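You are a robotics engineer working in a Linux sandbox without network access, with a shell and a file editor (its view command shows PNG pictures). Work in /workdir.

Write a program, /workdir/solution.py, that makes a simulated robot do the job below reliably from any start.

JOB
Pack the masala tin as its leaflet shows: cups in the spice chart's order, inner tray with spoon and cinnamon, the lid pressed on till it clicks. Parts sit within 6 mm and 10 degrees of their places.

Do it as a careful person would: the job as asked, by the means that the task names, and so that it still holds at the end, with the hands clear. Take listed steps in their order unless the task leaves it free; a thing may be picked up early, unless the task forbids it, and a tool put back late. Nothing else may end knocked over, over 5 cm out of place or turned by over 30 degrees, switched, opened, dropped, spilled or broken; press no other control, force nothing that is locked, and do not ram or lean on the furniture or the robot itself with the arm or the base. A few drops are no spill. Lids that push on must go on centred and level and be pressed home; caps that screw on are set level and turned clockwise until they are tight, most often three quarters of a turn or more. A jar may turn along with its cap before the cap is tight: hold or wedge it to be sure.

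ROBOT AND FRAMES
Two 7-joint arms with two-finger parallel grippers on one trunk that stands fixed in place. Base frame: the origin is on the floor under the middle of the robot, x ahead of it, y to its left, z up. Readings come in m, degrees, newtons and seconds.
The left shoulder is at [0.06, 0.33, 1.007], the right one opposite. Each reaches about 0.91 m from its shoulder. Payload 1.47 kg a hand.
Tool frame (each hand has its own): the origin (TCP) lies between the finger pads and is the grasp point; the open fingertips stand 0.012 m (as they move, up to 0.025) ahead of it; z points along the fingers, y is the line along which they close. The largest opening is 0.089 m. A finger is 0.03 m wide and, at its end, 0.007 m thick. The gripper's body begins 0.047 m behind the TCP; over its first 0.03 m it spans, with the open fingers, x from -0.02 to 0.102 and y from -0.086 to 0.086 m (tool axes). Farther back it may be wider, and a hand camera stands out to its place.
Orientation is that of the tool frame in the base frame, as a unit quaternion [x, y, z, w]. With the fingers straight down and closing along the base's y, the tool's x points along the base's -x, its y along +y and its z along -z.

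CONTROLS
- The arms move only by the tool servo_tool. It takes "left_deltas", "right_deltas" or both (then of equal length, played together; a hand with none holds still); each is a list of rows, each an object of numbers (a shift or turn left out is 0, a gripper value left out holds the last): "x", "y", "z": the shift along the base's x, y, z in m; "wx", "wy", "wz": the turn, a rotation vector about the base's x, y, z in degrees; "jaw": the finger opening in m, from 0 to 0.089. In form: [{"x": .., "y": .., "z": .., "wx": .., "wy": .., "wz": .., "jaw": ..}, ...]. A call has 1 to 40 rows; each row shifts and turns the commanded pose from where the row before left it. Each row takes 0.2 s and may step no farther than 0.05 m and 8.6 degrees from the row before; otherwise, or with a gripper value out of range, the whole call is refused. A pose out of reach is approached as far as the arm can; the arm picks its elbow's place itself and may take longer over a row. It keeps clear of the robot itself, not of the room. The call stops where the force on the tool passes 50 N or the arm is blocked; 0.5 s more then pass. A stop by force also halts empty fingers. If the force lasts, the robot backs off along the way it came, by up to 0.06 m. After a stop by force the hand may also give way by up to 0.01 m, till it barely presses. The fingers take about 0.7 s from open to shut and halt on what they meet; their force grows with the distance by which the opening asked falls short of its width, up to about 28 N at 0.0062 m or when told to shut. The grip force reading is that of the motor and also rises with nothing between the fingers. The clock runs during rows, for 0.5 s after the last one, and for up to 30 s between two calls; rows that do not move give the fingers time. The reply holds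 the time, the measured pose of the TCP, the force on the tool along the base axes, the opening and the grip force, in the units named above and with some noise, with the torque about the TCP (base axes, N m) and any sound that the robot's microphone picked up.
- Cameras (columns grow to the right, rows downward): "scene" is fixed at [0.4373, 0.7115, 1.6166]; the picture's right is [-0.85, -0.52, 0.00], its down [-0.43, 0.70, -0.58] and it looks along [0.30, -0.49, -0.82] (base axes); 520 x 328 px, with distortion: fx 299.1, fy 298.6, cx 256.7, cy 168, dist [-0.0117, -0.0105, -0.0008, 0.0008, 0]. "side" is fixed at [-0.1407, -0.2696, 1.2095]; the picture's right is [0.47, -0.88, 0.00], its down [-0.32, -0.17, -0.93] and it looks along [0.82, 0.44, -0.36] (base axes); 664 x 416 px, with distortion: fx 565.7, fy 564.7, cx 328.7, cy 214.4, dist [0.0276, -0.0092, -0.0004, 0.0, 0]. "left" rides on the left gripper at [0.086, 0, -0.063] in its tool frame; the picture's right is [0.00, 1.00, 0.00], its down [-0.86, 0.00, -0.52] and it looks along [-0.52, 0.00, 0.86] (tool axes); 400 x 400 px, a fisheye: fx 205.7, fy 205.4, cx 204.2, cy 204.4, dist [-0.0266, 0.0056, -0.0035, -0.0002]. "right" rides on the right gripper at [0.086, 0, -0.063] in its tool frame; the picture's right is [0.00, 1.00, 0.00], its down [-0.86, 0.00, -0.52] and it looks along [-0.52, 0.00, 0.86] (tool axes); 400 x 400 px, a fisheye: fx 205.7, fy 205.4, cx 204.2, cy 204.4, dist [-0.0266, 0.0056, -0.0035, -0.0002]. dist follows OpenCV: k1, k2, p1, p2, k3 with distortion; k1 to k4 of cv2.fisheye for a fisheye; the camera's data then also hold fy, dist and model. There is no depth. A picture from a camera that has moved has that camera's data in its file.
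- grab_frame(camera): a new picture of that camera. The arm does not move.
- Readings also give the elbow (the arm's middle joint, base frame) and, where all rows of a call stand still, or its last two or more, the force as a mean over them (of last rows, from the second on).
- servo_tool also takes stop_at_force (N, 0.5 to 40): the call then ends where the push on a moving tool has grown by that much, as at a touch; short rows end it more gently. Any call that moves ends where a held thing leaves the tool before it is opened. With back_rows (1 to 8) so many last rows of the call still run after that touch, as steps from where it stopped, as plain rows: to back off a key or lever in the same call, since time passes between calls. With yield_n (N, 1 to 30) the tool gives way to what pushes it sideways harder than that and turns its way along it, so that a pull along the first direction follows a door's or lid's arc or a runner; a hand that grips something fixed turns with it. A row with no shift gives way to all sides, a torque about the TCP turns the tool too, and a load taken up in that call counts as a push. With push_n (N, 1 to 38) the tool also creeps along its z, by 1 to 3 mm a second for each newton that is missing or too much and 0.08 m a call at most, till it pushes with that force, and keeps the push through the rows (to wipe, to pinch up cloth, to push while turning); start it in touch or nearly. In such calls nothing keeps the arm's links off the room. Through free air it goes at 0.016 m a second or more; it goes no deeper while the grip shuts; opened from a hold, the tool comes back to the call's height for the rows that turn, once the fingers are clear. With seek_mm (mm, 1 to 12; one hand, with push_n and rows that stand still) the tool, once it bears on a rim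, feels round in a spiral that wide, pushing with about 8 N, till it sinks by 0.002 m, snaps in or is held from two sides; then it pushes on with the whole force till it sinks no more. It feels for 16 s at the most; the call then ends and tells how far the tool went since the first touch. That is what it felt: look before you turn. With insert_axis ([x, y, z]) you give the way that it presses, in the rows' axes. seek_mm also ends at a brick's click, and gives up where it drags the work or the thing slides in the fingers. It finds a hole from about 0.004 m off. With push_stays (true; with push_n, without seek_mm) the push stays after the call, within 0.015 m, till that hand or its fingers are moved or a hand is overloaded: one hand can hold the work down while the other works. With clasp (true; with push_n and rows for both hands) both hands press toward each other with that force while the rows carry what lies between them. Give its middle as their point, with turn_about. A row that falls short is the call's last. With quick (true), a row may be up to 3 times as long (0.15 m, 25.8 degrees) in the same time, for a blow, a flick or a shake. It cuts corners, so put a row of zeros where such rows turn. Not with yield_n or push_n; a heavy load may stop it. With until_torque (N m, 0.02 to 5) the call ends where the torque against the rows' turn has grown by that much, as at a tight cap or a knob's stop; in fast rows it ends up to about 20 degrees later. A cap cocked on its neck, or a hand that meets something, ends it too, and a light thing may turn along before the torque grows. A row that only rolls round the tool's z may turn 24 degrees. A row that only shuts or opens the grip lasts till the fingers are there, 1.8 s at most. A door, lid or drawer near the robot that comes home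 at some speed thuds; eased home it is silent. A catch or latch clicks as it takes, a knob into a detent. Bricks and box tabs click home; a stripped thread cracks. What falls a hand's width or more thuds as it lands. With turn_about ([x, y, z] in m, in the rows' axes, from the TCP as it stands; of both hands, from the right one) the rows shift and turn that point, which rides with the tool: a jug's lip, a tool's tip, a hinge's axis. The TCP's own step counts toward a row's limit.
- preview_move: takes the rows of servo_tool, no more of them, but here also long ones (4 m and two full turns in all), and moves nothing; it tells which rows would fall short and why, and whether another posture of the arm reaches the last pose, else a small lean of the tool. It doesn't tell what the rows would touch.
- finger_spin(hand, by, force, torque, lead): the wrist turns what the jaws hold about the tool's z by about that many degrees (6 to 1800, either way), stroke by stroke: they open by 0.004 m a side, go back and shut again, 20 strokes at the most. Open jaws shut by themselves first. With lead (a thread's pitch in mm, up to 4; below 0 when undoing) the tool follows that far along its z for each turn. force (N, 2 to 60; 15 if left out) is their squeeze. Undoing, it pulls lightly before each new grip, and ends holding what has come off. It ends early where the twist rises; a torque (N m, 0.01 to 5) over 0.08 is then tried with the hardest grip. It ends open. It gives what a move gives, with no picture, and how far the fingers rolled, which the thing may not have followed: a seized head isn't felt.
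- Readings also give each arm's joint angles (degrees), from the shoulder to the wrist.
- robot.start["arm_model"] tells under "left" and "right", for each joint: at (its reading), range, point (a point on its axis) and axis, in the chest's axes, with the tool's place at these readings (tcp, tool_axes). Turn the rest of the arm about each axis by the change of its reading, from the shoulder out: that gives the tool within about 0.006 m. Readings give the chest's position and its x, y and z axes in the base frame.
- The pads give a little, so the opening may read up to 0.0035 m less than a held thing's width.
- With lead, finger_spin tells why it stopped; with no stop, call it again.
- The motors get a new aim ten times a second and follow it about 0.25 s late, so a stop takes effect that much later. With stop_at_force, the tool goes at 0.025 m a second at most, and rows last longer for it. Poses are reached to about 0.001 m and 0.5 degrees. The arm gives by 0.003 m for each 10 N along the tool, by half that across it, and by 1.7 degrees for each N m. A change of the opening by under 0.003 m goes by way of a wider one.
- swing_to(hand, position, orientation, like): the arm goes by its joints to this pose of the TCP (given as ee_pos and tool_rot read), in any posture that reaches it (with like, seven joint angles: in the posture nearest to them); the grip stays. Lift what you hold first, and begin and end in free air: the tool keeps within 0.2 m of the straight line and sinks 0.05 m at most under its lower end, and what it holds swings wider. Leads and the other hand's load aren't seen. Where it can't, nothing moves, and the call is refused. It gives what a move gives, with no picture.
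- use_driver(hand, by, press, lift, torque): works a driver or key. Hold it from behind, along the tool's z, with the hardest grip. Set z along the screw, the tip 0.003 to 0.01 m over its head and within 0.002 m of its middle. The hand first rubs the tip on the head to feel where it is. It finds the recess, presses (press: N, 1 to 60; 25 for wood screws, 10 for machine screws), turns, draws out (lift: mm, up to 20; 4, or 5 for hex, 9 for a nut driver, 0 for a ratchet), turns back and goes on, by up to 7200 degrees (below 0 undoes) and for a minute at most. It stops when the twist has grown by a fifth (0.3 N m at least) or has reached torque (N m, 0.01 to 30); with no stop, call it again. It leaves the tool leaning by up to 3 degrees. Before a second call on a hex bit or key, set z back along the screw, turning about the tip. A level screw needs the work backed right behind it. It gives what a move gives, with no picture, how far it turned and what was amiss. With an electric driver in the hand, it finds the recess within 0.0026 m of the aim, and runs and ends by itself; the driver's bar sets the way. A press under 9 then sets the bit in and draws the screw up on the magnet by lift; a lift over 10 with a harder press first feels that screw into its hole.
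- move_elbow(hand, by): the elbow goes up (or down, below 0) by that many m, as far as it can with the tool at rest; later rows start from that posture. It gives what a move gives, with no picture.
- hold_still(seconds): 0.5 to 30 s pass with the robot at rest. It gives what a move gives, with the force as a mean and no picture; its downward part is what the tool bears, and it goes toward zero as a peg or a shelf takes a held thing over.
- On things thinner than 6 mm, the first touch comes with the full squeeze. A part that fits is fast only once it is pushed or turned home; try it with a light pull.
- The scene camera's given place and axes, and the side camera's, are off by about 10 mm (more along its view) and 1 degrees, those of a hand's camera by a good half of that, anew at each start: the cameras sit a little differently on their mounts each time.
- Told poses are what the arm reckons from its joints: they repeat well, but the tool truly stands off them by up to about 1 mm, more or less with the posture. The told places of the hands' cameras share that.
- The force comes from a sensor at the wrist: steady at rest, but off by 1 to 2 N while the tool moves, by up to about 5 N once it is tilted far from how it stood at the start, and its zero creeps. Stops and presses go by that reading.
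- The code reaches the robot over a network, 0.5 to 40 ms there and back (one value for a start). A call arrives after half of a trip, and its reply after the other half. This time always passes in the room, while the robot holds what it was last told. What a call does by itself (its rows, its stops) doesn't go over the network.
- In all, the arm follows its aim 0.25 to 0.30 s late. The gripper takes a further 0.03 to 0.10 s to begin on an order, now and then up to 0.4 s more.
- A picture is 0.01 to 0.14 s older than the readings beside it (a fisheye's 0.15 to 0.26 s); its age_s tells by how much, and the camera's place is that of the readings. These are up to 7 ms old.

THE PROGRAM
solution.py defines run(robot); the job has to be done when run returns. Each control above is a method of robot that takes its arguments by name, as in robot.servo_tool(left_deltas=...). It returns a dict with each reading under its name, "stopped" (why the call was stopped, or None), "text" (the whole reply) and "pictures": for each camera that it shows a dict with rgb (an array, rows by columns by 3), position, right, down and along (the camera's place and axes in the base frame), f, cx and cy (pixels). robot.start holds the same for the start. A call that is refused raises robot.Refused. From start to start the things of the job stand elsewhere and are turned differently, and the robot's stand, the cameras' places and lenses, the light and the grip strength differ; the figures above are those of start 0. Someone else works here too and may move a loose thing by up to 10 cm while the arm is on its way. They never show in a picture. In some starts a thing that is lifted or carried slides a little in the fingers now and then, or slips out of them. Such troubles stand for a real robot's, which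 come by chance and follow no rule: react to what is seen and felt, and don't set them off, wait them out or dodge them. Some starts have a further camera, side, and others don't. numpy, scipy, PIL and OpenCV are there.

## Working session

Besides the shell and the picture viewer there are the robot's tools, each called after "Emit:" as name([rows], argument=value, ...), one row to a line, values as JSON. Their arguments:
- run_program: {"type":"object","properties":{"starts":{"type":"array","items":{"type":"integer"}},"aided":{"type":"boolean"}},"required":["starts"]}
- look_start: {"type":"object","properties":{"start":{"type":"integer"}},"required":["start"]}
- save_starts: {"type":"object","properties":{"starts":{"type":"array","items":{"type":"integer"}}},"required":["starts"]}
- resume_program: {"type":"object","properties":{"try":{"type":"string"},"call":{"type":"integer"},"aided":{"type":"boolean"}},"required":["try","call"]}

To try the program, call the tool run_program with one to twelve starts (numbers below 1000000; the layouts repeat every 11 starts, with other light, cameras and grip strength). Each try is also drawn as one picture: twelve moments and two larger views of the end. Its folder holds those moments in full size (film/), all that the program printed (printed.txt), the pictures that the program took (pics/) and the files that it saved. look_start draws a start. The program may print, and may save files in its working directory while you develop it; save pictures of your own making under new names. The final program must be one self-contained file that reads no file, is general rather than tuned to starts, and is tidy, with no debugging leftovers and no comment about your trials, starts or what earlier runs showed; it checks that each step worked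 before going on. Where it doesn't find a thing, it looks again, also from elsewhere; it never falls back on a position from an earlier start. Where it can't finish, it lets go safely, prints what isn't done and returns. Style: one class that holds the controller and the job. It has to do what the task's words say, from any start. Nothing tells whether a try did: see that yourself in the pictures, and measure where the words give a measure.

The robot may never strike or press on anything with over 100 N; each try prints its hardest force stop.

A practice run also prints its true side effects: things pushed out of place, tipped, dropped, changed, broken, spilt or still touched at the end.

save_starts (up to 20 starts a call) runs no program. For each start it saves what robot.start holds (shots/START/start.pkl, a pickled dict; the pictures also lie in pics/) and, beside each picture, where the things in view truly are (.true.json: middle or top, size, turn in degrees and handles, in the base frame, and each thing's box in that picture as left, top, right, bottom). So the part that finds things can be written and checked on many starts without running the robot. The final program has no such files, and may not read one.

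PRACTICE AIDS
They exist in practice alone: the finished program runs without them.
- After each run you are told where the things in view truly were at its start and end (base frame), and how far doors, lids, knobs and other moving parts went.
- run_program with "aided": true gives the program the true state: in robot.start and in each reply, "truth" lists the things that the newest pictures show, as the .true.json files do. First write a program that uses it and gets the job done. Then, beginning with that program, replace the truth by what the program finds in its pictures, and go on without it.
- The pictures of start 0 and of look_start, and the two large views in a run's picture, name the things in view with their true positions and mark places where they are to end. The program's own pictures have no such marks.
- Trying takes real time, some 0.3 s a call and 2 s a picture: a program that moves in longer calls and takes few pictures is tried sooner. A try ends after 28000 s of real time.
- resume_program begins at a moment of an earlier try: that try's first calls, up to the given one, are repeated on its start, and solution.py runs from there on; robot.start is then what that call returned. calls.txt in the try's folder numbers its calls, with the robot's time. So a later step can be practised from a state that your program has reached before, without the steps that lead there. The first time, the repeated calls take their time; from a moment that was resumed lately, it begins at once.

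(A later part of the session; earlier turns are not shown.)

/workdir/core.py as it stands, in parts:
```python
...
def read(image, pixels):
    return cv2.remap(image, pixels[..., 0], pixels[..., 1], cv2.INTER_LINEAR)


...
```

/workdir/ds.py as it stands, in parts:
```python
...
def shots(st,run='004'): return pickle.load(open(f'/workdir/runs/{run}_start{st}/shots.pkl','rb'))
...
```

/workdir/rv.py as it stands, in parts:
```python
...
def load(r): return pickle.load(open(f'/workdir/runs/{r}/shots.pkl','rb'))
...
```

```bash
cd /workdir && cat job.py
```

```text
# ---------------------------------------------------------------- the controller and the job

class TinPacker:
    """A step that goes wrong raises InterruptedError and is taken up anew; RuntimeError ends the job."""

    def __init__(self, robot):
        self.robot = robot
        self.reply = robot.start
        self.hand = 'left'
        self.held = None
        self.mounts = {hand: np.zeros(6) for hand in SHOULDERS}
        self.things = {}
        self.pattern_turn = 0.0
        self.tries = dict.fromkeys(STEPS, 0)
        self.clicked = False

    # ------------------------------------------------------------ moving the working hand

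    def pose(self):
        tool = Rotation.from_quat(self.reply[self.hand + '_tool_rot']).as_matrix()
        return np.array(self.reply[self.hand + '_ee_pos']), tool

    def gap(self):
        return self.reply[self.hand + '_finger_gap']

    def foot(self):
        """Where the middle of the held part's underside is."""
        tcp, tool = self.pose()
        return tcp + tool @ self.held.offset

    def play(self, rows, **options):
        """Runs rows, listens for the lid's click and notices when what the hand holds is gone."""
        self.reply = self.robot.servo_tool(**{self.hand + '_deltas': rows}, **options)
        hold = self.held
        if not hold:
            return
        heard = ' '.join(line for line in self.reply['text'].splitlines() if 'heard' in line)
        self.clicked |= hold.name == 'lid' and ('snap' in heard or 'click' in heard)
        if self.gap() < hold.width - 0.005 or 'left the tool' in (self.reply['stopped'] or ''):
            self.things[hold.name].xy, self.things[hold.name].lost = self.foot()[:2], True
            self.held = None
            self.set_jaw(hold.width + 0.007)
            raise InterruptedError(f'the {hold.name} slipped out of the fingers')

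    def set_jaw(self, *openings):
        self.play([row for opening in openings for row in ({'jaw': float(opening)}, {}, {})])

    def move(self, tcp, tool, step=0.03, jaw=None, touch=None):
        """Goes straight to a pose, or with touch until it meets that force. Tells how far it is from there."""
        options = {'stop_at_force': touch} if touch else {}
        for _ in range(3):
            place, axes = self.pose()
            turn = Rotation.from_matrix(tool @ axes.T).as_rotvec(degrees=True)
            count = int(np.ceil(max(length(tcp - place) / step, length(turn) / 7, 1)))
            row = dict(zip(('x', 'y', 'z', 'wx', 'wy', 'wz'), (np.r_[tcp - place, turn] / count).tolist()))
            if jaw is not None:
                row['jaw'] = jaw
            self.play([row] * min(count, 38) + [{}, {}], **options)
            short = length(tcp - self.pose()[0])
            if short < 0.0012 or self.reply['stopped']:
                break
        return short

    def go(self, tcp, tool, jaw=None):
        """A move through free air."""
        if self.move(tcp, tool, 0.02 if self.held else 0.035, jaw) > 0.006:
            raise InterruptedError(f'the {self.hand} arm fell short ({self.reply["stopped"]})')

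    def overhead(self):
        """The level at which empty fingers pass over everything, also over a lid on the tin or a leaning disc."""
        high = any(thing.lean is not LEVEL or (name == 'lid' and self.in_tin(thing.xy))
                   for name, thing in self.things.items())
        return OVER_ALL if high else CARRY

    def rise(self):
        """Straight up until the fingers and what they hold are above everything on the table."""
        tcp, tool = self.pose()
        if self.held:
            axis = tool @ tool_axes(0, self.held.tilt)[2]
            lift = CARRY - self.foot()[2] + PARTS[self.held.name].radius * length(axis[:2])
        else:
            lift = self.overhead() - tcp[2] - finger_length(self.gap()) * tool[2, 2] + HALF_PAD * abs(tool[2, 0])
        if lift > 0.003:
            self.move(tcp + [0, 0, lift], tool, 0.012 if self.held else 0.02)

    def park(self):
        """Takes the hand aside. An arm whose posture has drifted is straightened, or its elbow would swing wide."""
        self.rise()
        self.go(PARKS[self.hand], tool_axes(0, 10), OPEN)
        if np.abs(np.subtract(self.reply[self.hand + '_joint angles'], ELBOW_UP)).max() > 15:
            self.straighten(self.hand)

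    def straighten(self, hand):
        """Swings an arm that is in free air to its usual posture, elbow up."""
        self.reply = self.robot.swing_to(hand=hand, position=(PARKS[hand] + [-0.03, 0, 0.05]).tolist(), like=ELBOW_UP,
                                         orientation=Rotation.from_matrix(tool_axes(0, 10)).as_quat().tolist())

    def use(self, hand):
        """Makes this the working hand, with the other one out of its way."""
        if hand != self.hand:
            self.park()
            self.hand = hand
        self.rise()

    # ------------------------------------------------------------ looking

    def shoot(self):
        return (self.robot.grab_frame(camera=self.hand)['pictures'][self.hand], self.hand, *self.pose(), self.gap())

    def view_of(self, shot):
        return make_view(*shot, self.mounts[shot[1]])

    def look(self):
        """A view from where the hand is. What the hand holds is measured and then masked."""
        view = self.view_of(self.shoot())
        if self.held:
            part = PARTS[self.held.name]
            if part.ring:
                self.measure_hold(view)
            outline = self.foot()[:2] + (part.radius + 0.002) * heading(np.arange(0, 360, 15))
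            top = part.ring[0] if part.ring else part.height
            hide(view, np.array([at_height(outline, self.foot()[2] + z) for z in (0.0, top)]))
        return view

    def measure_hold(self, view):
        """Finds from the place and size of a held round part's edge whether it has slid along the finger pads."""
        name, foot, (height, radius) = self.held.name, self.foot(), PARTS[self.held.name].ring
        kind = 'rim' if name == 'salt' else 'spice' if name in CUPS else 'disc'
        fit = fit_ring(view, foot[:2], foot[2] + height, radius, 0.008, 0.08 * radius, kind)
        if fit.score > 0.8:
            middle = view.place + radius / fit.radius * (at_height(fit.xy, foot[2] + height) - view.place)
            slide = (middle - [0, 0, height] - foot) @ self.pose()[1] * [1, 0, 1]
            self.held.offset = self.held.offset + slide * min(1, length(slide) / 0.003)

    def aim(self, hand, camera, yaw):
        """Brings a hand's camera to this place, or as near as the arm reaches."""
        self.use(hand)
        for back, tilt in itertools.product(np.arange(0, 0.3, 0.01), range(12, 32, 2)):
            tool = tool_axes(yaw, tilt)
            tcp = camera - tool @ CAMERA - at_height(back * heading(ahead(hand, camera)), 0.0)
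            if in_reach(hand, tcp, tool):
                return self.go(tcp, tool, OPEN)
        raise InterruptedError('no place to look from is in reach')

    def survey(self):
        """Looks over the table with both hands, finds how their cameras truly sit, and notes where things are."""
        for hand in SHOULDERS:
            self.straighten(hand)
        shots = []
        for hand, camera, yaw in STANDS:
            self.aim(hand, np.array(camera), yaw)
            shots.append(self.shoot())
        for doubt in (0.05, 0.01):
            sightings = [seen for shot in shots for seen in see_round_things(self.view_of(shot), doubt)]
            if len(sightings) < 8:
                raise RuntimeError('too little is seen on the table')
            self.mounts = fit_mounts(sightings)
        views = [self.view_of(shot) for shot in shots]
        sightings = [seen for view in views for seen in see_round_things(view)]
        sightings += [seen for view in views for name in STICKS for seen in see_sticks(view, name, TABLE)]
        self.things = {seen.name: seen for seen in sorted(sightings, key=lambda seen: seen.rank)}
        if 'tray' in self.things:
            self.spot(self.things['tray'].view, 'tray')

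    def in_tin(self, xy):
        return 'tin' in self.things and length(xy - self.things['tin'].xy) < TIN_INSIDE

    def see_on(self, view, name, base):
        """A part on this level: on the table and outside the tin, or on a higher one and inside it. Or None."""
        known = self.things.get(name)
        if name == TOPPLED:
            return next((cup for cup in see_toppled(view) if self.room_at(cup.xy[None], name)[0] > 0.01), None)
        if name == 'tray' and base != TABLE:
            return see_packed_tray(view, self.things['tin'].xy) if 'tin' in self.things else None
        seen = see(view, name, base, [known] if known and known.base == base else [])
        return seen if seen and (name == 'tin' or self.in_tin(seen.xy) == (base != TABLE)) else None

    def spot(self, view, name):
        """Looks for a thing on each level that it can lie on, and notes its place. Tells whether it is there."""
        levels = {TABLE, PARTS[name].seat} | ({CUP_RIMS} if name in CUPS else set())
        found = [seen for seen in (self.see_on(view, name, base) for base in levels) if seen]
        if not found and name in ('tray', 'lid'):
            found = see_leaning(view, name)
        if found:
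            seen = max(found, key=lambda seen: seen.rank)
            if name == 'tin' and name in self.things:
                self.follow_tin(view, seen.xy)
            self.things[name] = seen
        return bool(found)

    def note_others(self, view):
        """Keeps up with round things that have been moved about on the table."""
        for seen in see_round_things(view):
            known = self.things.get(seen.name)
            if seen.rank > 0.7 and seen.name != 'tin' and not self.in_tin(seen.xy):
                if not known or (known.base == TABLE and length(seen.xy - known.xy) > 0.01):
                    self.things[seen.name] = seen

    def search(self, name):
        """Looks for a thing from above where it last was, then from all over the table. Tells whether it is found."""
        stands = [(hand, np.array(camera) - [0, 0, lower], yaw) for lower in (0, 0.05) for hand, camera, yaw in STANDS]
        if name in self.things:
            last = self.things[name].xy
            hand = 'left' if last[1] > -0.05 else 'right'
            stands.sort(key=lambda stand: length(stand[1][:2] - last))
            stands.insert(0, (hand, at_height(np.maximum(last, (0.62, -0.3)), 0.98), ahead(hand, last)))
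        for stand in stands:
            self.aim(*stand)
            view = self.look()
            self.note_others(view)
            if self.spot(view, name):
                return True
        self.things.pop(name, None)
        return False

    def find(self, name):
        """Searches for a thing. A cup that stands nowhere may lie on its side."""
        if not self.search(name) and not (name in CUPS and self.search(TOPPLED)):
            raise RuntimeError(f'the {name} is nowhere to be seen')

    def inside(self):
        """The parts in the tin, the held one apart."""
        return {name: thing for name, thing in self.things.items()
                if thing.base != TABLE and not (self.held and self.held.name == name)}

    def follow_tin(self, view, middle):
        """Notes the tin's new place and that of all in it. If it has been moved far, it may also have been turned."""
        before, inside, turns = self.things['tin'].xy, self.inside(), []
        if length(middle - before) > 0.01 and 'tray' in inside:
            tray = see_packed_tray(view, middle)
            turns = [wrapped(tray.yaw - inside['tray'].yaw, 180)] if tray else []
        elif length(middle - before) > 0.01:
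            turns = [wrapped(bearing(cup.xy - middle) - bearing(inside[cup.name].xy - before))
                     for cup in see_cups(view, TIN_FLOOR) if cup.name in CHART and cup.name in inside]
        turn = float(np.median(turns)) if turns else 0.0
        for thing in inside.values():
            thing.xy, thing.yaw = middle + turned(thing.xy - before, turn), thing.yaw + turn
        self.things['tin'].xy, self.pattern_turn = middle, self.pattern_turn + turn

    def inspect(self):
        """Looks into the tin from above, and notes where it stands and how its top layer lies."""
        tin = self.things['tin']
        for _ in range(3):
            before = tin.xy
            self.aim('left', at_height(before, 0.97), ahead('left', before))
            view = self.look()
            middle = see_tin(view, before)
            if middle is not None:
                self.follow_tin(view, middle)
                if length(middle - before) < 0.02:
                    break
        else:
            tin.lost = True
            raise InterruptedError('the tin is not where it was')
        inside = self.inside()
        for name, thing in inside.items():
            if not (name in CUPS and 'tray' in inside):
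                self.things[name] = self.see_on(view, name, thing.base) or thing

    # ------------------------------------------------------------ where the parts belong

    def goal(self, name):
        """The place and turn that a part is to have."""
        middle, turn, tray = self.things['tin'].xy, self.pattern_turn, self.inside().get('tray')
        if name in CHART:
            return middle + CHART_RADIUS * heading(CHART[name] + turn), turn
        if name in FRAMES and tray:
            turn += wrapped(tray.yaw - turn, 180)
            return tray.xy + turned([0.0, FRAMES[name]], turn), turn
        return middle, turn

    def is_packed(self, name):
        thing, part = self.things.get(name), PARTS[name]
        if name == 'lid':
            return self.clicked
        if name not in self.inside() or thing.lost or thing.base != part.seat or not thing.upright:
            return False
        xy, yaw = self.goal(name)
        near, square_on = (0.004, 3 if name == 'tray' else 6) if self.tries[name] < 4 else (0.006, 10)
        askew = abs(wrapped(thing.yaw - yaw, part.repeat)) if part.repeat else 0.0
        return length(thing.xy - xy) < near and askew < square_on

    def other_cups(self, name):
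        return [thing.xy for other, thing in self.inside().items() if other != name and thing.base == TIN_FLOOR]

    def roomiest(self, name):
        """The point near a cup's place that leaves it most room from the wall and from the cups already in."""
        offsets = square(0.003, 0.00025).reshape(-1, 2)
        places, radius = self.goal(name)[0] + offsets, PARTS[name].radius
        room = np.min([TIN_INSIDE - radius - length(places - self.things['tin'].xy)]
                      + [length(places - other) - 2 * radius for other in self.other_cups(name)], axis=0)
        return places[np.argmax(np.minimum(room, 0.001) - 0.3 * length(offsets))]

    # ------------------------------------------------------------ planning grips

    def clearance(self, name, base, tcp, tool, gap):
        """The least distance between the gripper, come down to this pose, and the things round a part on this level."""
< truncated lines 300-321 >
...ight - yaw, -lean, lean) for yaw in radials for lean in (0, 3, 6)]
        elif part.repeat:
            yaws = [wrapped(turn + hold.twist - straight, part.repeat) + straight]
        else:
            yaws = [straight]
        return next((yaw for yaw in yaws if can_work('left', hold, xy + shift, part.seat, yaw, spare=spare)), None)

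    def can_pack(self, names, spare, shift=0.0):
        """Whether the left hand reaches the places of all these parts, were the tin shifted so."""
        return all(any(self.packing_yaw(make_hold(name, 0, tilt), spare, shift) is not None for tilt in PACKING_TILTS)
                   for name in names)

    def room_at(self, spots, *but):
        """How far these spots lie from the nearest thing on the table, the named ones apart."""
        return np.min([length(spots - thing.xy) - PARTS[name].radius for name, thing in self.things.items()
                       if name not in but and thing.base == TABLE] + [np.ones(len(spots))], axis=0)

    def plan_grip(self, hand, name, packing):
        """The most upright and roomy grip on a part, or None; if packing, one with which it can be put in."""
        thing = self.things[name]
        straight, overturned, plans = ahead(hand, thing.xy), not thing.upright and thing.base == TABLE, []
        if name in ('tray', TOPPLED):
            yaws = thing.yaw + np.arange(0, 360, 90)
        elif name in STICKS:
            yaws = thing.yaw + np.array([0, 180]) + 90 * overturned
        else:
            yaws = straight + np.arange(-90, 91, 15)
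        for yaw in wrapped(yaws):
            for tilt in PACKING_TILTS if packing else range(22 if name == TOPPLED else -14 * overturned, 47, 2):
                hold = make_hold(name, wrapped(yaw - thing.yaw), tilt)
                grip = hold, thing.xy, thing.base, yaw, thing.lean
                if can_work(hand, *grip) and not (packing and self.packing_yaw(hold, 0.005) is None):
                    room = self.clearance(name, thing.base, *pose_for(*grip), hold.opening)
                    cost = tilt + 0.05 * abs(yaw - straight) + 3000 * max(0.006 - room, 0) + 10 * hold.by_ends
                    plans.append(SimpleNamespace(hand=hand, yaw=yaw, hold=hold, room=room, cost=cost))
                    if room > 0.006 or tilt >= 0:
                        break
        return min(plans, key=lambda plan: plan.cost, default=None)

    # ------------------------------------------------------------ handling

    def pick(self, plan):
        """Looks at a part once more from just above it, grips it and lifts it."""
        name, hold = plan.hold.name, plan.hold
        part, before = PARTS[name], self.things[name]
        self.use(plan.hand)
        tcp, tool = pose_for(hold, before.xy, before.base, plan.yaw, before.lean)
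        hover = self.overhead() - before.base - part.hold
        self.go(tcp + (hover + 0.004) * before.lean[:, 2], tool, hold.opening)
        view = self.look()
        self.note_others(view)
        found = self.spot(view, name)
        thing = self.things[name]
        thing.lost = True
        if not found:
            raise InterruptedError(f'the {name} is not where it was')
        turn = wrapped(thing.yaw - before.yaw, part.repeat) if part.repeat else 0.0
        shift = at_height(thing.xy - before.xy, thing.base - before.base)
        if length(shift) > 0.008 or abs(turn) > 5 or thing.upright != before.upright:
            thing.lost = False
            raise InterruptedError(f'the {name} lies otherwise than planned for')
        tcp, tool = pose_for(hold, thing.xy, thing.base, plan.yaw + turn, thing.lean)
        self.go(tcp + hover * thing.lean[:, 2], tool)
        if self.move(tcp, tool, 0.005, touch=5) > 0.004:
            raise InterruptedError(f'the fingers met something on the way to the {name}')
        self.set_jaw(0.0)
        if abs(self.gap() - hold.width) > 0.004:
            self.set_jaw(hold.opening)
            raise InterruptedError(f'the fingers missed the {name}')
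        self.held, thing.lost = hold, False
        self.rise()

    def release(self, base, yaw):
        """Opens the fingers, at first so little that they guide a part that drops, and draws them up."""
        hold, thing = self.held, self.things[self.held.name]
        thing.xy, thing.base, thing.yaw, thing.lean = self.foot()[:2], base, yaw - hold.twist, LEVEL
        self.held = None
        self.set_jaw(self.gap() + 0.003, self.gap() + 0.007)
        self.rise()

    def put_down(self):
        """Sets the held part on a free spot that suits the left hand, turned as nearly as may be as it is to end."""
        hold, part = self.held, PARTS[self.held.name]
        self.rise()
        spots = (square(0.4, 0.02) + (0.6, 0.3)).reshape(-1, 2)
        spots = spots[on_table(spots, part.radius + 0.015) & (spots[:, 1] > -0.11)]
        room = self.room_at(spots, hold.name)
        cost = (10 * np.maximum(max(part.radius, 0.05) + 0.02 - room, 0) + 0.3 * length(spots - self.foot()[:2])
                + 2 * np.maximum(length(spots - SHOULDERS['left'][:2]) - 0.65, 0) + np.maximum(0.61 - spots[:, 0], 0))
        for index in np.argsort(cost):
            xy = spots[index]
            yaw = ahead(self.hand, xy)
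            if part.repeat and not hold.by_ends:
                yaw = np.clip(wrapped(hold.twist + self.pattern_turn, part.repeat), -90, 90)
            if (room[index] > part.radius + 0.008 and can_work(self.hand, hold, xy, TABLE, yaw)
                    and self.clearance(hold.name, TABLE, *pose_for(hold, xy, TABLE, yaw), hold.width + 0.007) > 0.003):
                self.go(*pose_for(hold, xy, CARRY, yaw))
                self.move(*pose_for(hold, xy, TABLE - 0.002, yaw), 0.004, touch=4)
                if self.foot()[2] < TABLE + 0.02:
                    return self.release(TABLE, yaw)
                self.rise()
        raise RuntimeError(f'there is no room to put the {hold.name} down')

    def roll_over(self, tilt):
        """Sets the held thing down with the tool leaning so that it falls the right way up, to be found anew."""
        hold = self.held
        hold.offset += [0, 0, PARTS[hold.name].height / 2] @ (tool_axes(0, hold.tilt) - tool_axes(0, tilt))
        hold.tilt = tilt
        self.put_down()
        del self.things[hold.name]
        self.park()

    def relay(self, name):
        """Moves a part that the left hand cannot pack from where it lies. What has overturned is righted on the way."""
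        plans = [plan for plan in (self.plan_grip(hand, name, packing=False) for hand in SHOULDERS) if plan]
        if not plans:
            raise RuntimeError(f'neither hand can grip the {name}')
        self.pick(min(plans, key=lambda plan: plan.cost))
        if name == 'spoon' and self.held.by_ends:
            self.roll_over(62)
        elif name == TOPPLED and not self.held.by_ends and self.held.tilt < 26:
            middle = self.foot() + [0, 0, PARTS[name].height / 2]
            self.roll_over(-22 if shows_base(self.look(), middle, bearing(self.pose()[1][:, 0])) else 70)
        else:
            self.put_down()

    def draw_tin(self):
        """Draws the tin by the inside of its near wall to the nearest free spot at which all places are in reach."""
        tin, gap = self.things['tin'], 0.03
        shifts = square(0.14, 0.01).reshape(-1, 2)
        shifts = shifts[(shifts[:, 0] < -0.4 * np.abs(shifts[:, 1])) & (tin.xy[0] + shifts[:, 0] > TABLE_X[0] + 0.1)]
        cost = length(shifts) + 5 * np.maximum(PARTS['tin'].radius + 0.01 - self.room_at(tin.xy + shifts, 'tin'), 0)
        for shift, tilt in itertools.product(shifts[np.argsort(cost)], range(0, 31, 6)):
            yaw = bearing(-shift)
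            tool = tool_axes(yaw, tilt)
            tcp = at_height(tin.xy - 0.075 * heading(yaw), TIN_RIM - 0.006) - tool @ lower_corners(gap)
            if in_reach('left', tcp + [0, 0, 0.025], tool, 0.005) and self.can_pack(self.undone(), 0.012, shift):
                break
        else:
            raise RuntimeError('the tin stands out of reach')
        self.use('left')
        self.go(tcp + [0, 0, 0.025], tool, gap)
        tin.lost = True
        if self.move(tcp, tool, 0.003, touch=4) < 0.002:
            self.move(tcp + at_height(shift - 0.01 * heading(yaw), 0.0), tool, 0.004, touch=20)
            self.move(self.pose()[0] + at_height(0.006 * heading(yaw), 0.0), tool)
        self.rise()

    def slide_cup(self, name):
        """Shifts a cup in the tin to its place with the fingertips on its rim, as they have no room round it."""
        xy, gap, lift = self.things[name].xy, 0.039, [0, 0, CARRY - CUP_RIMS]
        shift, poses = at_height(self.roomiest(name) - xy, 0.0), []
        for tilt, yaw in itertools.product(range(10, 31, 4), range(-90, 91, 15)):
            tool = tool_axes(yaw, tilt)
            tcp = at_height(xy - 0.01 * heading(yaw), CUP_RIMS) - tool @ lower_corners(gap)
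            if all(in_reach('left', end + lift, tool, 0.005) for end in (tcp, tcp + shift)):
                room = min(self.clearance(name, TIN_FLOOR, end, tool, gap) for end in (tcp, tcp + shift))
                poses.append((tilt + 0.05 * abs(yaw) + 6000 * max(0.004 - room, 0), tcp, tool))
        if not poses:
            raise RuntimeError(f'the {name} is out of reach')
        _, tcp, tool = min(poses, key=lambda pose: pose[0])
        self.use('left')
        self.go(tcp + lift, tool, gap)
        if self.move(tcp + [0, 0, 0.002], tool, 0.004, touch=4) < 0.002:
            drag = [{'x': shift[0] / 10, 'y': shift[1] / 10}] * 10
            self.play([{}] * 3 + drag + [{}] * 2, push_n=3, insert_axis=[0, 0, -1])
        self.rise()

    def lower_cup(self, yaw):
        """Lowers a cup between the others, until it stands or the fingers are just above their rims."""
        hold, xy = self.held, self.roomiest(self.held.name)
        inward = xy + 0.1 * (self.things['tin'].xy - xy)
        self.go(*pose_for(hold, inward, CARRY, yaw))
        if self.move(*pose_for(hold, inward, CUP_RIMS + 0.007, yaw), 0.005, touch=4) > 0.003:
            return False
        self.move(*pose_for(hold, xy, CUP_RIMS + 0.006, yaw), 0.003)
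        tcp, tool = pose_for(hold, xy, TIN_FLOOR, yaw)
        if self.other_cups(hold.name) and self.clearance(hold.name, TIN_FLOOR, tcp, tool, hold.width + 0.007) < 0.001:
            tcp[2] = CUP_RIMS + 0.001 + corner_drop(hold.tilt) - finger_length(self.gap()) * tool[2, 2]
        self.move(tcp, tool, 0.003, touch=4)
        return self.foot()[2] < CUP_RIMS - 0.01

    def lower_flat(self, yaw):
        """Lowers the tray, the cinnamon, the spoon or the lid until it rests."""
        hold, seat = self.held, PARTS[self.held.name].seat
        xy = self.goal(hold.name)[0]
        self.go(*pose_for(hold, xy, CARRY, yaw))
        self.move(*pose_for(hold, xy, seat - 0.003, yaw), 0.002, touch=4)
        return self.foot()[2] < seat + 0.005

    def press_lid(self):
        """Presses the lid straight down, harder each time, until it clicks."""
        for force in (20, 28, 35):
            self.play([{}] * 10, push_n=force, insert_axis=[0, 0, -1])
            if self.clicked:
                return True
        return False

    def approach(self, yaw):
        """Carries the held part as near its place as leaves the tin's rim in sight. Tells if the tin is still there."""
        hold, tin = self.held, self.things['tin'].xy
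        for back in (0.045, 0.07) if hold.name in ('tray', 'lid') else (0.0, 0.08):
            self.go(*pose_for(hold, self.goal(hold.name)[0] - back * heading(yaw), CARRY, yaw))
            middle = see_tin(self.look(), tin)
            if middle is not None and length(middle - tin) < 0.004:
                return True
        return False

    def put_in(self):
        """Carries the held part to the tin and sets it in its place."""
        name, yaw = self.held.name, self.packing_yaw(self.held)
        if yaw is None:
            raise InterruptedError(f'the place of the {name} is out of reach')
        if not self.approach(yaw):
            raise InterruptedError('the tin is not where it was')
        down = self.lower_cup(yaw) if name in CUPS else self.lower_flat(yaw)
        if not down or (name == 'lid' and not self.press_lid()):
            raise InterruptedError(f'the {name} does not go in')
        self.release(PARTS[name].seat, yaw)

    def check(self, name):
        """Looks at how a part has come to lie in the tin; it counts as lost unless it is seen there."""
        self.things[name].lost = True
        self.inspect()

    # ------------------------------------------------------------ the job

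    def advance(self, name):
        """Does the next thing that brings a part nearer to its place."""
        if self.held:
            self.put_down()
            return self.inspect()
        if TOPPLED in self.things and self.search(TOPPLED):
            return self.relay(TOPPLED)
        for wanted in ('tin', name):
            if wanted not in self.things or self.things[wanted].lost:
                return self.find(wanted)
        if not self.can_pack(self.undone(), 0.005):
            return self.draw_tin()
        thing = self.things[name]
        plan = self.plan_grip('left', name, packing=True) if thing.upright and thing.lean is LEVEL else None
        if thing.base == TIN_FLOOR and (not plan or plan.room < 0.001 or length(thing.xy - self.goal(name)[0]) < 0.02):
            self.slide_cup(name)
        elif plan:
            self.pick(plan)
            self.put_in()
        else:
            return self.relay(name)
        self.tries[name] += 1
        if not self.clicked:
            self.check(name)

    def undone(self):
        return [name for name in STEPS if not self.is_packed(name)]

    def pack(self):
        self.survey()
        self.find('tin')
        moves = dict.fromkeys(STEPS, 0)
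        while self.undone():
            name = self.undone()[0]
            moves[name] += 1
            if moves[name] > 20:
                raise RuntimeError(f'the {name} cannot be brought to its place')
            try:
                self.advance(name)
            except InterruptedError as mishap:
                print(f'Taking it up anew: {mishap}.')

    def withdraw(self):
        """Sets down what is still held and takes the hand away."""
        for step in ([self.put_down] if self.held else []) + [self.park]:
            try:
                step()
            except (InterruptedError, RuntimeError, self.robot.Refused) as trouble:
                print(f'While withdrawing: {trouble}.')

    def work(self):
        try:
            self.pack()
            print('The tin is packed and its lid has clicked.')
        except (InterruptedError, RuntimeError, self.robot.Refused) as trouble:
            print(f'Stopped: {trouble}. Not in place: {", ".join(self.undone())}.')
        self.withdraw()


def run(robot):
    TinPacker(robot).work()
```

```bash
cd /workdir && cat ln3.py && cat xp_lean.py && cat ln.py && sed -n 205,385p core.py
```

```text
import pickle,glob,sys,numpy as np,multiprocessing as mp,os
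os.environ['OMP_NUM_THREADS']='1'
src=open('core.py').read()
exec(src); cv2.setNumThreads(1)
if len(sys.argv)>1: exec(open(sys.argv[1]).read())
RAW=True
D=[(f.split('/')[1][4:],i,s) for f in sorted(glob.glob('runs/040_*/shots.pkl')) for i,s in enumerate(pickle.load(open(f,'rb'))) if s.get('spot')]
def one(k):
    r,i,s=D[k]; n=s['spot']; v=make_view(*s['shot'],s['mount']); t=s['T'][n]; out=[]
    for x in see_leaning(v,n):
        e=(at_height(x.xy,x.base)+x.lean[:,2]*PARTS[n].height/2-t['centre'])*1e3
        out.append((x.fit.score,x.fit.knob,x.fit.seen,slant(v,x.xy,x.base),*e,np.degrees(np.arccos(x.lean[2,2]))-t['tilt']))
    return r,i,n,t['tilt'],t['centre'][2],slant(v,np.array(t['centre'][:2]),t['centre'][2]),np.array(out).reshape(-1,8)
if __name__=='__main__':
    R=mp.Pool(os.cpu_count()).map(one,range(len(D))); pickle.dump(R,open('ln3.pkl','wb'))
    for n in ('tray','lid'):
        good=[];bad=[];miss=[]
        for r,i,m,tilt,z,sl,o in R:
            if m!=n: continue
            o=o[(o[:,2]>0.7)&(o[:,3]<0.8)]; ok=length(o[:,4:7])<7
            if (~ok).any(): j=np.argmax(o[~ok,0]); bad.append((round(o[~ok][j,0],2),round(o[~ok][j,1],2),int(length(o[~ok][j,4:7])),int(ok.any() and o[ok,0].max()>o[~ok][j,0])))
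            if sl<0.6 and z>0.765:
                if ok.any(): good.append(o[ok][np.argmax(o[ok,0])])
                else: miss.append((r,i))
        g=np.array(good); np.set_printoptions(precision=2,suppress=True,linewidth=200)
        print(n,len(g),'score pct',np.percentile(g[:,0],[0,5,25,50]),'knob',np.percentile(g[:,1],[0,5,25,50]),'err mean',g[:,4:].mean(0),'sd',g[:,4:].std(0),'miss',miss)
        print('   wrong & best (score,knob,err)',[tuple(map(float,b[:3])) for b in sorted(bad,reverse=True) if not b[3]][:8])


# ---- practice: rest the tray and the lid on the tin's rim, then let the program take it from there
def XP(p):
    rng = np.random.default_rng(int(abs(p.reply['left_ee_pos'][0] * 1e4 + p.reply['right_ee_pos'][2] * 1e7)))
    left = {'tray': 4, 'lid': 4}; put_in = p.put_in; spot = p.spot
    def logged(view, n):
        ok = spot(view, n)
        if n in left:
            t, s = p.T.get(n), p.things.get(n)
            p.shots[-1]['spot'] = n
            if t and (t['tilt'] > 1 or not ok or s.lean is not LEVEL):
                c = ok and at_height(s.xy, s.base) + s.lean[:, 2] * PARTS[n].height / 2
                p.log('  spot', n, '#%d' % (len(p.shots) - 1), 'true tilt', t['tilt'], *(('L' if s.lean is not LEVEL else 'flat', 'err', (c - t['centre']) * 1e3, 'tilt %.0f score %.2f' % (np.degrees(np.arccos(s.lean[2, 2])), s.fit.score)) if ok else ('NOT SEEN',)))
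        return ok
    def misplace():
        n = p.held.name
        if not left.get(n): return put_in()
        left[n] -= 1
        hold, tin = p.held, p.things['tin'].xy
        for _ in range(200):
            d = rng.uniform(0.008, 0.085) if rng.random() < 0.35 else rng.uniform(0.085, 0.165)
            a = rng.uniform(80, 200) if n == 'tray' else rng.uniform(160, 280)
            xy = tin + d * heading(a); yaw = p.packing_yaw(hold)
            if on_table(xy, 0.07) and can_work('left', hold, xy, CARRY, yaw) and p.room_at(xy[None], n, 'tin')[0] > 0.09: break
        p.go(*pose_for(hold, xy, CARRY, yaw)); p.move(*pose_for(hold, xy, TIN_RIM + 0.002, yaw), 0.004)
        p.log('LAY', n, 'd %.0f a %.0f' % (d * 1e3, a))
        p.things[n].xy, p.things[n].lost, p.held = xy, True, None
        p.set_jaw(0.06, 0.06)
        raise InterruptedError('laid on the rim')
    p.put_in, p.spot = misplace, logged
    p.work()
import json,glob,sys,time,numpy as np
from PIL import Image
exec(open('core.py').read())
RAW=True
np.set_printoptions(precision=3,suppress=True,linewidth=200)
def shot(f,gap=0.089):
    j=json.load(open(f.replace('.png','.json'))); j['rgb']=np.array(Image.open(f).convert('RGB'))
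    ax=np.column_stack([j['right'],j['down'],j['along']])
    C=np.array([[0,1,0],[-0.857,0,-0.515],[-0.515,0,0.857]]).T
    tool=ax@np.linalg.inv(C); tcp=np.array(j['position'])-tool@CAMERA
    return j,'left' if 'left' in f else 'right',tcp,tool,gap
if __name__=='__main__':
    L=[f for f in sorted(glob.glob('runs/039_start23404/pics/*.png')) if not f.split('/')[-1].startswith('000')]
    S=[shot(f) for f in L[:9]]; M={h:np.zeros(6) for h in SHOULDERS}
    for d in (0.05,0.01): M=fit_mounts([x for s in S for x in see_round_things(make_view(*s,M[s[1]]),d)])
    for f in L[-19:]:
        s=shot(f); v=make_view(*s,M[s[1]]); t=time.time()
        for x in sorted(see_leaning(v,'lid'),key=lambda x:-x.fit.score)[:1]:
            print(f[-13:],'knob %.2f'%x.fit.knob,'score %.2f seen %.2f slant %.2f'%(x.fit.score,x.fit.seen,slant(v,x.xy,x.base)),'centre',at_height(x.xy,x.base)+0.019*x.lean[:,2],x.fit.pose[3:].round(1),'%.1fs'%(time.time()-t))
def camera_pose(view, mount):
    """The camera's true place and axes, given the error of its mount (shift and turn in its own axes)."""
    return view.told_place + view.told_axes @ mount[:3], view.told_axes @ Rotation.from_rotvec(mount[3:]).as_matrix()


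def project(view, points):
    seen = (points - view.place) @ view.axes
    radius = np.hypot(seen[..., 0], seen[..., 1]) + 1e-12
    angle = np.arctan2(radius, seen[..., 2])
    bent = angle * np.polyval(view.lens, angle ** 2)
    return (seen[..., :2] * (bent / radius)[..., None] * view.focal + view.centre).astype(np.float32)


def rays(view, pixels):
    """The directions of pixels in the camera's axes."""
    flat = (pixels - view.centre) / view.focal
    angle = bent = length(flat) + 1e-12
    for _ in range(6):
        angle = bent / np.polyval(view.lens, angle ** 2)
    return np.concatenate([flat * (np.sin(angle) / bent)[..., None], np.cos(angle)[..., None]], -1)


def read(image, pixels):
    return cv2.remap(image, pixels[..., 0], pixels[..., 1], cv2.INTER_LINEAR)


def is_free(view, pixels):
    return read(view.free, pixels) > 0.99


def hide(view, points):
    """Marks the part of the picture that a body with these corners covers."""
    hull = cv2.convexHull(project(view, points.reshape(-1, 3)).round().astype(np.int32))
    cv2.fillConvexPoly(view.free, hull, 0.0)
    cv2.polylines(view.free, [hull], True, 0.0, 6)


def make_view(picture, hand, tcp, tool, gap, mount):
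    """A hand camera's picture with its geometry, the pixels free of the gripper, and colours relative to the wood."""
    left, _, right = np.linalg.svd(np.column_stack([picture['right'], picture['down'], picture['along']]))
    view = SimpleNamespace(hand=hand, told_place=np.array(picture['position']), told_axes=left @ right,
                           focal=np.array([picture['f'], picture['fy']]), lens=np.r_[picture['dist'][::-1], 1.0],
                           centre=np.array([picture['cx'], picture['cy']]))
    view.place, view.axes = camera_pose(view, mount)
    rgb = np.asarray(picture['rgb'], np.float32)
    pixels = np.dstack(np.meshgrid(np.arange(rgb.shape[1]), np.arange(rgb.shape[0]))).astype(np.float32)
    view.free = (length(pixels - view.centre) < 1.02 * view.focal[0]).astype(np.float32)
    for box in gripper_boxes(gap):
        hide(view, tcp + np.array(list(itertools.product(*box))) @ tool.T)
    view.bright = np.log(rgb @ np.float32([0.2, 0.4, 0.4]) + 12)
    red, green, blue = np.moveaxis(np.log(cv2.GaussianBlur(rgb, (0, 0), 0.7) + 8), -1, 0)
    view.blue = np.sqrt(rgb[..., 2] / 16)
    view.colour = np.dstack([green, red - green, green - blue])
    way, colour = rays(view, pixels[::4, ::4]) @ view.axes.T, view.colour[::4, ::4]
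    ground = view.place + way * (TABLE - view.place[2]) / np.minimum(way[..., 2:], -1e-3)
    table = (view.free[::4, ::4] > 0) & on_table(ground)
    wood = table & (colour[..., 1] > 0.12) & (colour[..., 2] > 0.08)
    view.colour -= np.median(colour[wood if wood.sum() > 50 else view.free[::4, ::4] > 0], axis=0)
    view.grey = view.colour @ np.float32([0.2, -2.3, -1.3])
    return view


def pixel_size(view, point):
    return length(point - view.place) / view.focal[0]


def slant(view, xy, z):
    """The tangent of the angle between the line of sight to a point and the vertical."""
    return length(xy - view.place[:2]) / (view.place[2] - z)


def top_view(view, z, coarseness):
    """A grid on the level z over the part of the table that the camera sees steeply, its step and its pixels."""
    height = view.place[2] - z
    step = coarseness * height / view.focal[0]
    x, y = (np.arange(max(low - 0.05, middle - 1.5 * height), min(high + 0.08, middle + 1.5 * height), step)
            for (low, high), middle in zip((TABLE_X, TABLE_Y), view.place))
    grid = np.dstack(np.meshgrid(x, y, indexing='ij'))
    return grid, step, project(view, at_height(grid, z))


def correlate(image, kernel):
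    return cv2.filter2D(image.astype(np.float32), -1, kernel.astype(np.float32), borderType=cv2.BORDER_CONSTANT)


def peaks(score, least, apart, most):
    """Indices of the highest local maxima."""
    score, size = score.astype(np.float32), 2 * int(apart) + 1
    found = np.argwhere((score >= cv2.dilate(score, np.ones((size, size), np.uint8))) & (score > least))
    return sorted(map(tuple, found), key=lambda index: -score[index])[:most]


def patch(view, xy, z, inner, outer):
    """The colours of the visible part of an annulus."""
    offsets = square(outer, outer / 10)
    pixels = project(view, at_height(xy + offsets, z))
    return read(view.colour, pixels)[(length(offsets) >= inner) & (length(offsets) <= outer) & is_free(view, pixels)]


def ring_candidates(view, z, radius, slack, most):
    """Middles round which thin bright lines run in a circle of about this radius."""
    grid, step, pixels = top_view(view, z, 1.0)
    smooth = cv2.GaussianBlur(read(view.bright, pixels), (0, 0), 1.1)
    xx, xy, yy = (cv2.Sobel(smooth, cv2.CV_32F, across, 2 - across, ksize=3) / 4 for across in (0, 1, 2))
    skew = np.hypot(xx - yy, 2 * xy) + 1e-9
    vote = is_free(view, pixels) * np.clip((skew - xx - yy) / 0.04, 0, 1) / skew
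    offsets = square(radius + 3 * (slack + step), step)
    band = np.exp(-0.5 * ((length(offsets) - radius) / max(slack, step)) ** 2)
    twice = 2 * np.arctan2(offsets[..., 1], offsets[..., 0])
    votes = correlate(vote * (yy - xx), band * np.cos(twice)) - correlate(vote * 2 * xy, band * np.sin(twice))
    score = votes * step / (5 * np.pi * radius) * on_table(grid)
    return [grid[index] for index in peaks(score, 0.15, 0.5 * radius / step, most)]


def fit_ring(view, xy, z, radius, reach, stretch, kind='rim'):
    """The edge of this kind within reach of a level circle; its radius may be off by stretch."""
    channel, order, gain, outset = EDGES[kind]
    normals = heading(np.arange(0, 360, 4))
    modes = np.column_stack([normals, np.ones(len(normals))])
    step = pixel_size(view, at_height(xy, z)) / 3
    circle, rows = np.r_[xy, radius + outset], np.arange(len(normals))
    for shift, grow in ((reach, stretch), (4 * step, min(stretch, 3 * step))):
        middle = int((1.42 * shift + grow) / step) + 14
        across = np.arange(-middle, middle + 1) * step
        pixels = project(view, at_height(circle[:2] + normals[:, None] * (circle[2] + across)[None, :, None], z))
        free = is_free(view, pixels)
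        response = gain * gaussian_filter1d(read(getattr(view, channel), pixels), 3.0, axis=1, order=order) * free
        tries = np.stack(np.meshgrid(*(np.linspace(-span, span, 2 * int(np.clip(span / step / 2, 3, 12)) + 1)
                                       for span in (shift, shift, grow))), -1).reshape(-1, 3)
        columns = np.rint(tries @ modes.T / step).astype(int) + middle
        scores = np.tanh(response)[rows, columns].mean(1)
        best = scores.argmax()
        origin, circle = circle, circle + tries[best]
    window = response[rows[:, None], columns[best][:, None] + np.arange(-4, 5)]
    top = window[:, 1:-1].argmax(1) + 1
    before, peak, after = (window[rows, top + k] for k in (-1, 0, 1))
    good = (peak > 0.3) & (peak >= before) & (peak >= after)
    fraction = np.clip(0.5 * (before - after) / np.minimum(before - 2 * peak + after, -1e-9), -1, 1)
    outward = (columns[best] - middle + top - 4 + fraction) * step
    unknowns = 3 if stretch else 2
    for _ in range(4):
        miss = outward - modes @ (circle - origin)
        root = np.sqrt(good * np.tanh(np.abs(peak)) / (1 + (miss / (1.5 * step)) ** 2))
        circle[:unknowns] += np.linalg.lstsq(modes[:, :unknowns] * root[:, None], miss * root, rcond=0.05)[0]
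    good &= np.abs(outward - modes @ (circle - origin)) < 2.5 * step
    edge = project(view, at_height(origin[:2] + normals * (origin[2] + outward)[:, None], z))[good]
    seen = free[rows, columns[best]].mean()
    return SimpleNamespace(xy=circle[:2], radius=circle[2] - outset, score=scores[best] / max(seen, 0.2),
                           seen=seen, edge=edge)


def spice_in(view, xy, rim):
    """The spice that a cup holds, or None if its colour is like none of them."""
    colours = patch(view, xy, rim - 0.009, 0.0, 0.013)
    if len(colours) < 100:
        return None
    looks = np.r_[np.median(colours, axis=0), colours[:, 0].std()]
    misfit = {name: length((looks - usual) / SPICE_SPREAD) for name, usual in SPICES.items()}
    name = min(misfit, key=misfit.get)
    return name if misfit[name] < 4.5 else None


def sighting(view, name, base, fit, yaw=0.0, lean=LEVEL):
    """A thing as one picture shows it; its rank is higher for a clear, whole and steep sight."""
    return SimpleNamespace(name=name, xy=fit.xy, base=base, yaw=yaw, lean=lean, upright=True, lost=False, fit=fit,
                           view=view, rank=fit.score * np.sqrt(fit.seen) - 0.15 * slant(view, fit.xy, base))


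def fit_cup(view, name, xy, base, reach):
    """A cup's top. Among steel a spice's own border is clearer than the rim, and on the wood the salt's may be."""
    height, radius = PARTS[name].ring
    fit = fit_ring(view, xy, base + height, radius, reach, 0.002, 'rim' if name == 'salt' or base == TABLE else 'spice')
    if name == 'salt' and base == TABLE and fit.score < 0.65:
        fit = fit_ring(view, xy, base + height, radius, reach, 0.002, 'salt')
    return fit


def see_cups(view, base, doubt=0.0, expected=()):
    """The cups on this level, sought also where they are expected. doubt is the share by which sizes may seem wrong."""
    height, radius = PARTS['salt'].ring
    rim, found = base + height, []
```

```bash
cd /workdir && cp good_038.py solution.py && cat dbg.py && sed -n 296,325p job.py && nproc && ls runs | tail -12
```

```text
# ---- development recorder
import pickle, time, traceback
np.set_printoptions(precision=1, suppress=True, linewidth=200)
NM={'chilli':'chilli powder cup','mustard':'mustard seed cup','turmeric':'turmeric cup','salt':'salt cup','coriander':'coriander seed cup','clove':'clove cup','cardamom':'cardamom cup','tin':'masala tin','tray':'inner tray','lid':'masala tin lid','spoon':'spice spoon','cinnamon':'cinnamon stick'}
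class Rec(TinPacker):
    def __init__(s, robot):
        super().__init__(SimpleNamespace(start=robot.start, Refused=robot.Refused, servo_tool=s.servo, grab_frame=robot.grab_frame, swing_to=robot.swing_to)); s.real = robot; s.T = {}; s.shots = []; s.lines = []; s.calls = 0; s.truth(robot.start)
    def log(s, *a): s.lines.append(f"[{s.calls} t{s.reply['t']:.0f}] " + ' '.join(map(str, a)))
    def truth(s, r):
        tr = r.get('truth') or []
        if isinstance(tr, dict): tr = tr.get('things', [])
        for t in tr:
            for n in NM:
                if NM[n] == t['name']:
                    o = s.T.get(n)
                    if o and not (s.held and s.held.name == n) and o['centre'][2] < PARTS[n].seat + PARTS[n].height / 2 + 0.01 and length(np.subtract(o['centre'], t['centre'])[:2]) > 0.004: s.log('  ~moved', n, o['centre'], '->', t['centre'], 'yaw', o['yaw'], t['yaw'], 'tilt', t['tilt'])
                    s.T[n] = t
    def play(s, rows, **o):
        s.calls += 1
        super().play(rows, **o)
    def servo(s, **kw):
        r = s.real.servo_tool(**kw); h = [l for l in r['text'].splitlines() if 'heard' in l]; rows = kw[s.hand + '_deltas']
        if r['stopped'] or h:
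            s.log('  stop', str(r['stopped']).replace('stopped in ', '').replace('the force on the tool changed by as much as', 'F')[:60], '/%d' % len(rows), h or '', r[s.hand + '_ee_pos'], r[s.hand + '_force'], 'gap', r[s.hand + '_finger_gap'],
                  'foot %.4f' % (r[s.hand + '_ee_pos'][2] + (Rotation.from_quat(r[s.hand + '_tool_rot']).as_matrix() @ s.held.offset)[2]) if s.held else '')
        return r
    def shoot(s):
        s.calls += 1
        r = s.robot.grab_frame(camera=s.hand); s.truth(r)
        shot = (r['pictures'][s.hand], s.hand, *s.pose(), s.gap())
        s.shots.append(dict(shot=shot, T=dict(s.T), held=s.held and (s.held.name, s.foot(), s.held.tilt), mount=s.mounts[s.hand], where=[f.name for f in traceback.extract_stack()[-7:-1]], call=s.calls))
        return shot
    def measure_hold(s, view):
        foot = s.foot(); n = s.held.name; super().measure_hold(view)
        t = s.T.get(n); rel = lambda p: np.r_[turned((p - foot)[:2], -bearing(s.pose()[1][:, 0])), (p - foot)[2]] * 1e3
        if t: s.log('  hold', n, '#%d' % (len(s.shots) - 1), 'applied', rel(s.foot()), 'true', rel(np.array(t['centre']) - [0, 0, PARTS[n].height / 2]), t['tilt'], 'gap', s.gap())
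    def slide_cup(s, n): s.log('SLIDE', n); super().slide_cup(n)
    def draw_tin(s): s.log('DRAW', s.things['tin'].xy.round(3).tolist()); super().draw_tin()
    def roomiest(s, n):
        p = super().roomiest(n); s.room = p - s.goal(n)[0]; return p
    def pick(s, plan):
        s.log('PICK', plan.hold.name, plan.hand, 'yaw %.0f tilt %d room %.0f' % (plan.yaw, plan.hold.tilt, plan.room * 1e3), 'OVER' * (not s.things[plan.hold.name].upright), s.things[plan.hold.name].xy.round(3).tolist()); super().pick(plan)
    def search(s, n): s.log('SEARCH', n); return super().search(n)
    def put_down(s): s.log('PUTDOWN'); super().put_down()
    def advance(s, n):
        try: super().advance(n)
        except InterruptedError as e: s.log('!!', e); raise
    def check(s, n):
        super().check(n); g, y = s.goal(n); t = s.T.get(n); tin = s.things['tin'].xy
        s.log('CHECK', n, '#%d' % (len(s.shots) - 1), 'lost' * s.things[n].lost, 's%.2f' % s.things[n].fit.score, (s.things[n].xy - g) * 1e3, 'yaw %.0f' % s.things[n].yaw, *(('aimed', s.room * 1e3) if n in CUPS else ()), *(('true', (np.subtract(t['centre'], s.T['tin']['centre'])[:2] - (g - tin)) * 1e3, t['centre'][2], t['tilt'], t['yaw'] + 90, 'tinerr', (tin - s.T['tin']['centre'][:2]) * 1e3) if t else ()))
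    def survey(s):
        super().survey(); s.calls += 2
        s.log('SURVEY', {h: (m * ([1e3] * 3 + [57.3] * 3)).round(1).tolist() for h, m in s.mounts.items()}, 'missing', [n for n in NM if n not in s.things], [(n, ((t.xy - s.T[n]['centre'][:2]) * 1e3).round(0).tolist()) for n, t in s.things.items() if n in s.T and length(t.xy - s.T[n]['centre'][:2]) > 0.003])
def run(robot):
    p = Rec(robot)
    try: XP(p) if 'XP' in globals() else p.work()
    finally:
        p.log('END cpu %.0f' % time.process_time()); open('log.txt', 'w').write('\n'.join(p.lines) + '\n'); pickle.dump(p.shots, open('shots.pkl', 'wb'))
    # ------------------------------------------------------------ planning grips

    def clearance(self, name, base, tcp, tool, gap):
        """The least distance between the gripper, come down to this pose, and the things round a part on this level."""
        points, room = tcp + gripper_points(gap) @ tool.T, 1.0
        for other, thing in self.things.items():
            top = thing.base + PARTS[other].height
            if other == name or top <= base or (other == 'tray' and base > CUP_RIMS):
                continue
            offsets = points[:, :2] - thing.xy
            if other in STICKS:
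                beside = -stick_shape(other, turned(offsets, -thing.yaw))[0]
            elif other == 'tin' and self.in_tin(tcp[:2]) and base != TABLE:
                beside = TIN_INSIDE - length(offsets)
            else:
                beside = length(offsets) - PARTS[other].radius
            room = min(room, np.maximum(beside, points[:, 2] - top).min())
        return room

    def packing_yaw(self, hold, spare=0.0, shift=0.0):
        """The tool's yaw with which a part held this way can go to its place, were the tin shifted so; or None."""
        part, (xy, turn) = PARTS[hold.name], self.goal(hold.name)
        straight = ahead('left', xy)
        if hold.name in CHART:
            radials = sorted(wrapped(CHART[hold.name] + turn + np.array([0, 180])), key=lambda yaw: abs(yaw - straight))
            yaws = [yaw + np.clip(straight - yaw, -lean, lean) for yaw in radials for lean in (0, 3, 6)]
        elif part.repeat:
            yaws = [wrapped(turn + hold.twist - straight, part.repeat) + straight]
        else:
            yaws = [straight]
2
039_start26707
039_start27808
039_start28909
039_start30010
039_start31111
039_start32212
040_start0
040_start2
040_start5
040_start6
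040_start8
040_start9
```

```bash
cd /workdir && cat > lv.py <<'EOF'
import pickle,sys,numpy as np
exec(open('core.py').read())
from PIL import Image
L=[('0',55),('0',60),('0',70),('6',72),('2',None),('5',None)]
ims=[]
for r,i in L:
    S=pickle.load(open(f'runs/040_start{r}/shots.pkl','rb'))
    if i is None: i=[k for k,s in enumerate(S) if s.get('spot')=='lid' and s['T']['lid']['tilt']>10][0]
    s=S[i]; print(r,i,s.get('spot'),s['T']['lid'])
    ims.append(s['shot'][0]['rgb'])
Image.fromarray(np.vstack([np.hstack(ims[:3]),np.hstack(ims[3:])]).astype(np.uint8)).save('v/a.png')
EOF
python lv.py
```

```text
0 55 lid {'name': 'masala tin lid', 'centre': [0.708, 0.03, 0.795], 'size': [0.187, 0.187, 0.038], 'yaw': -74.0, 'tilt': 24, 'foot_top_z': [0.732, 0.859]}
0 60 lid {'name': 'masala tin lid', 'centre': [0.708, 0.03, 0.795], 'size': [0.187, 0.187, 0.038], 'yaw': -74.0, 'tilt': 24, 'foot_top_z': [0.732, 0.859]}
0 70 lid {'name': 'masala tin lid', 'centre': [0.708, 0.03, 0.795], 'size': [0.187, 0.187, 0.038], 'yaw': -74.0, 'tilt': 24, 'foot_top_z': [0.732, 0.859]}
6 72 lid {'name': 'masala tin lid', 'centre': [0.641, 0.018, 0.795], 'size': [0.187, 0.187, 0.038], 'yaw': -55.0, 'tilt': 24, 'foot_top_z': [0.725, 0.865]}
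2 62 lid {'name': 'masala tin lid', 'centre': [0.636, 0.062, 0.791], 'size': [0.187, 0.187, 0.038], 'yaw': -57.0, 'tilt': 21, 'foot_top_z': [0.735, 0.847]}
5 58 lid {'name': 'masala tin lid', 'centre': [0.677, 0.091, 0.813], 'size': [0.187, 0.187, 0.038], 'yaw': -67.0, 'tilt': 11, 'foot_top_z': [0.769, 0.856]}
```

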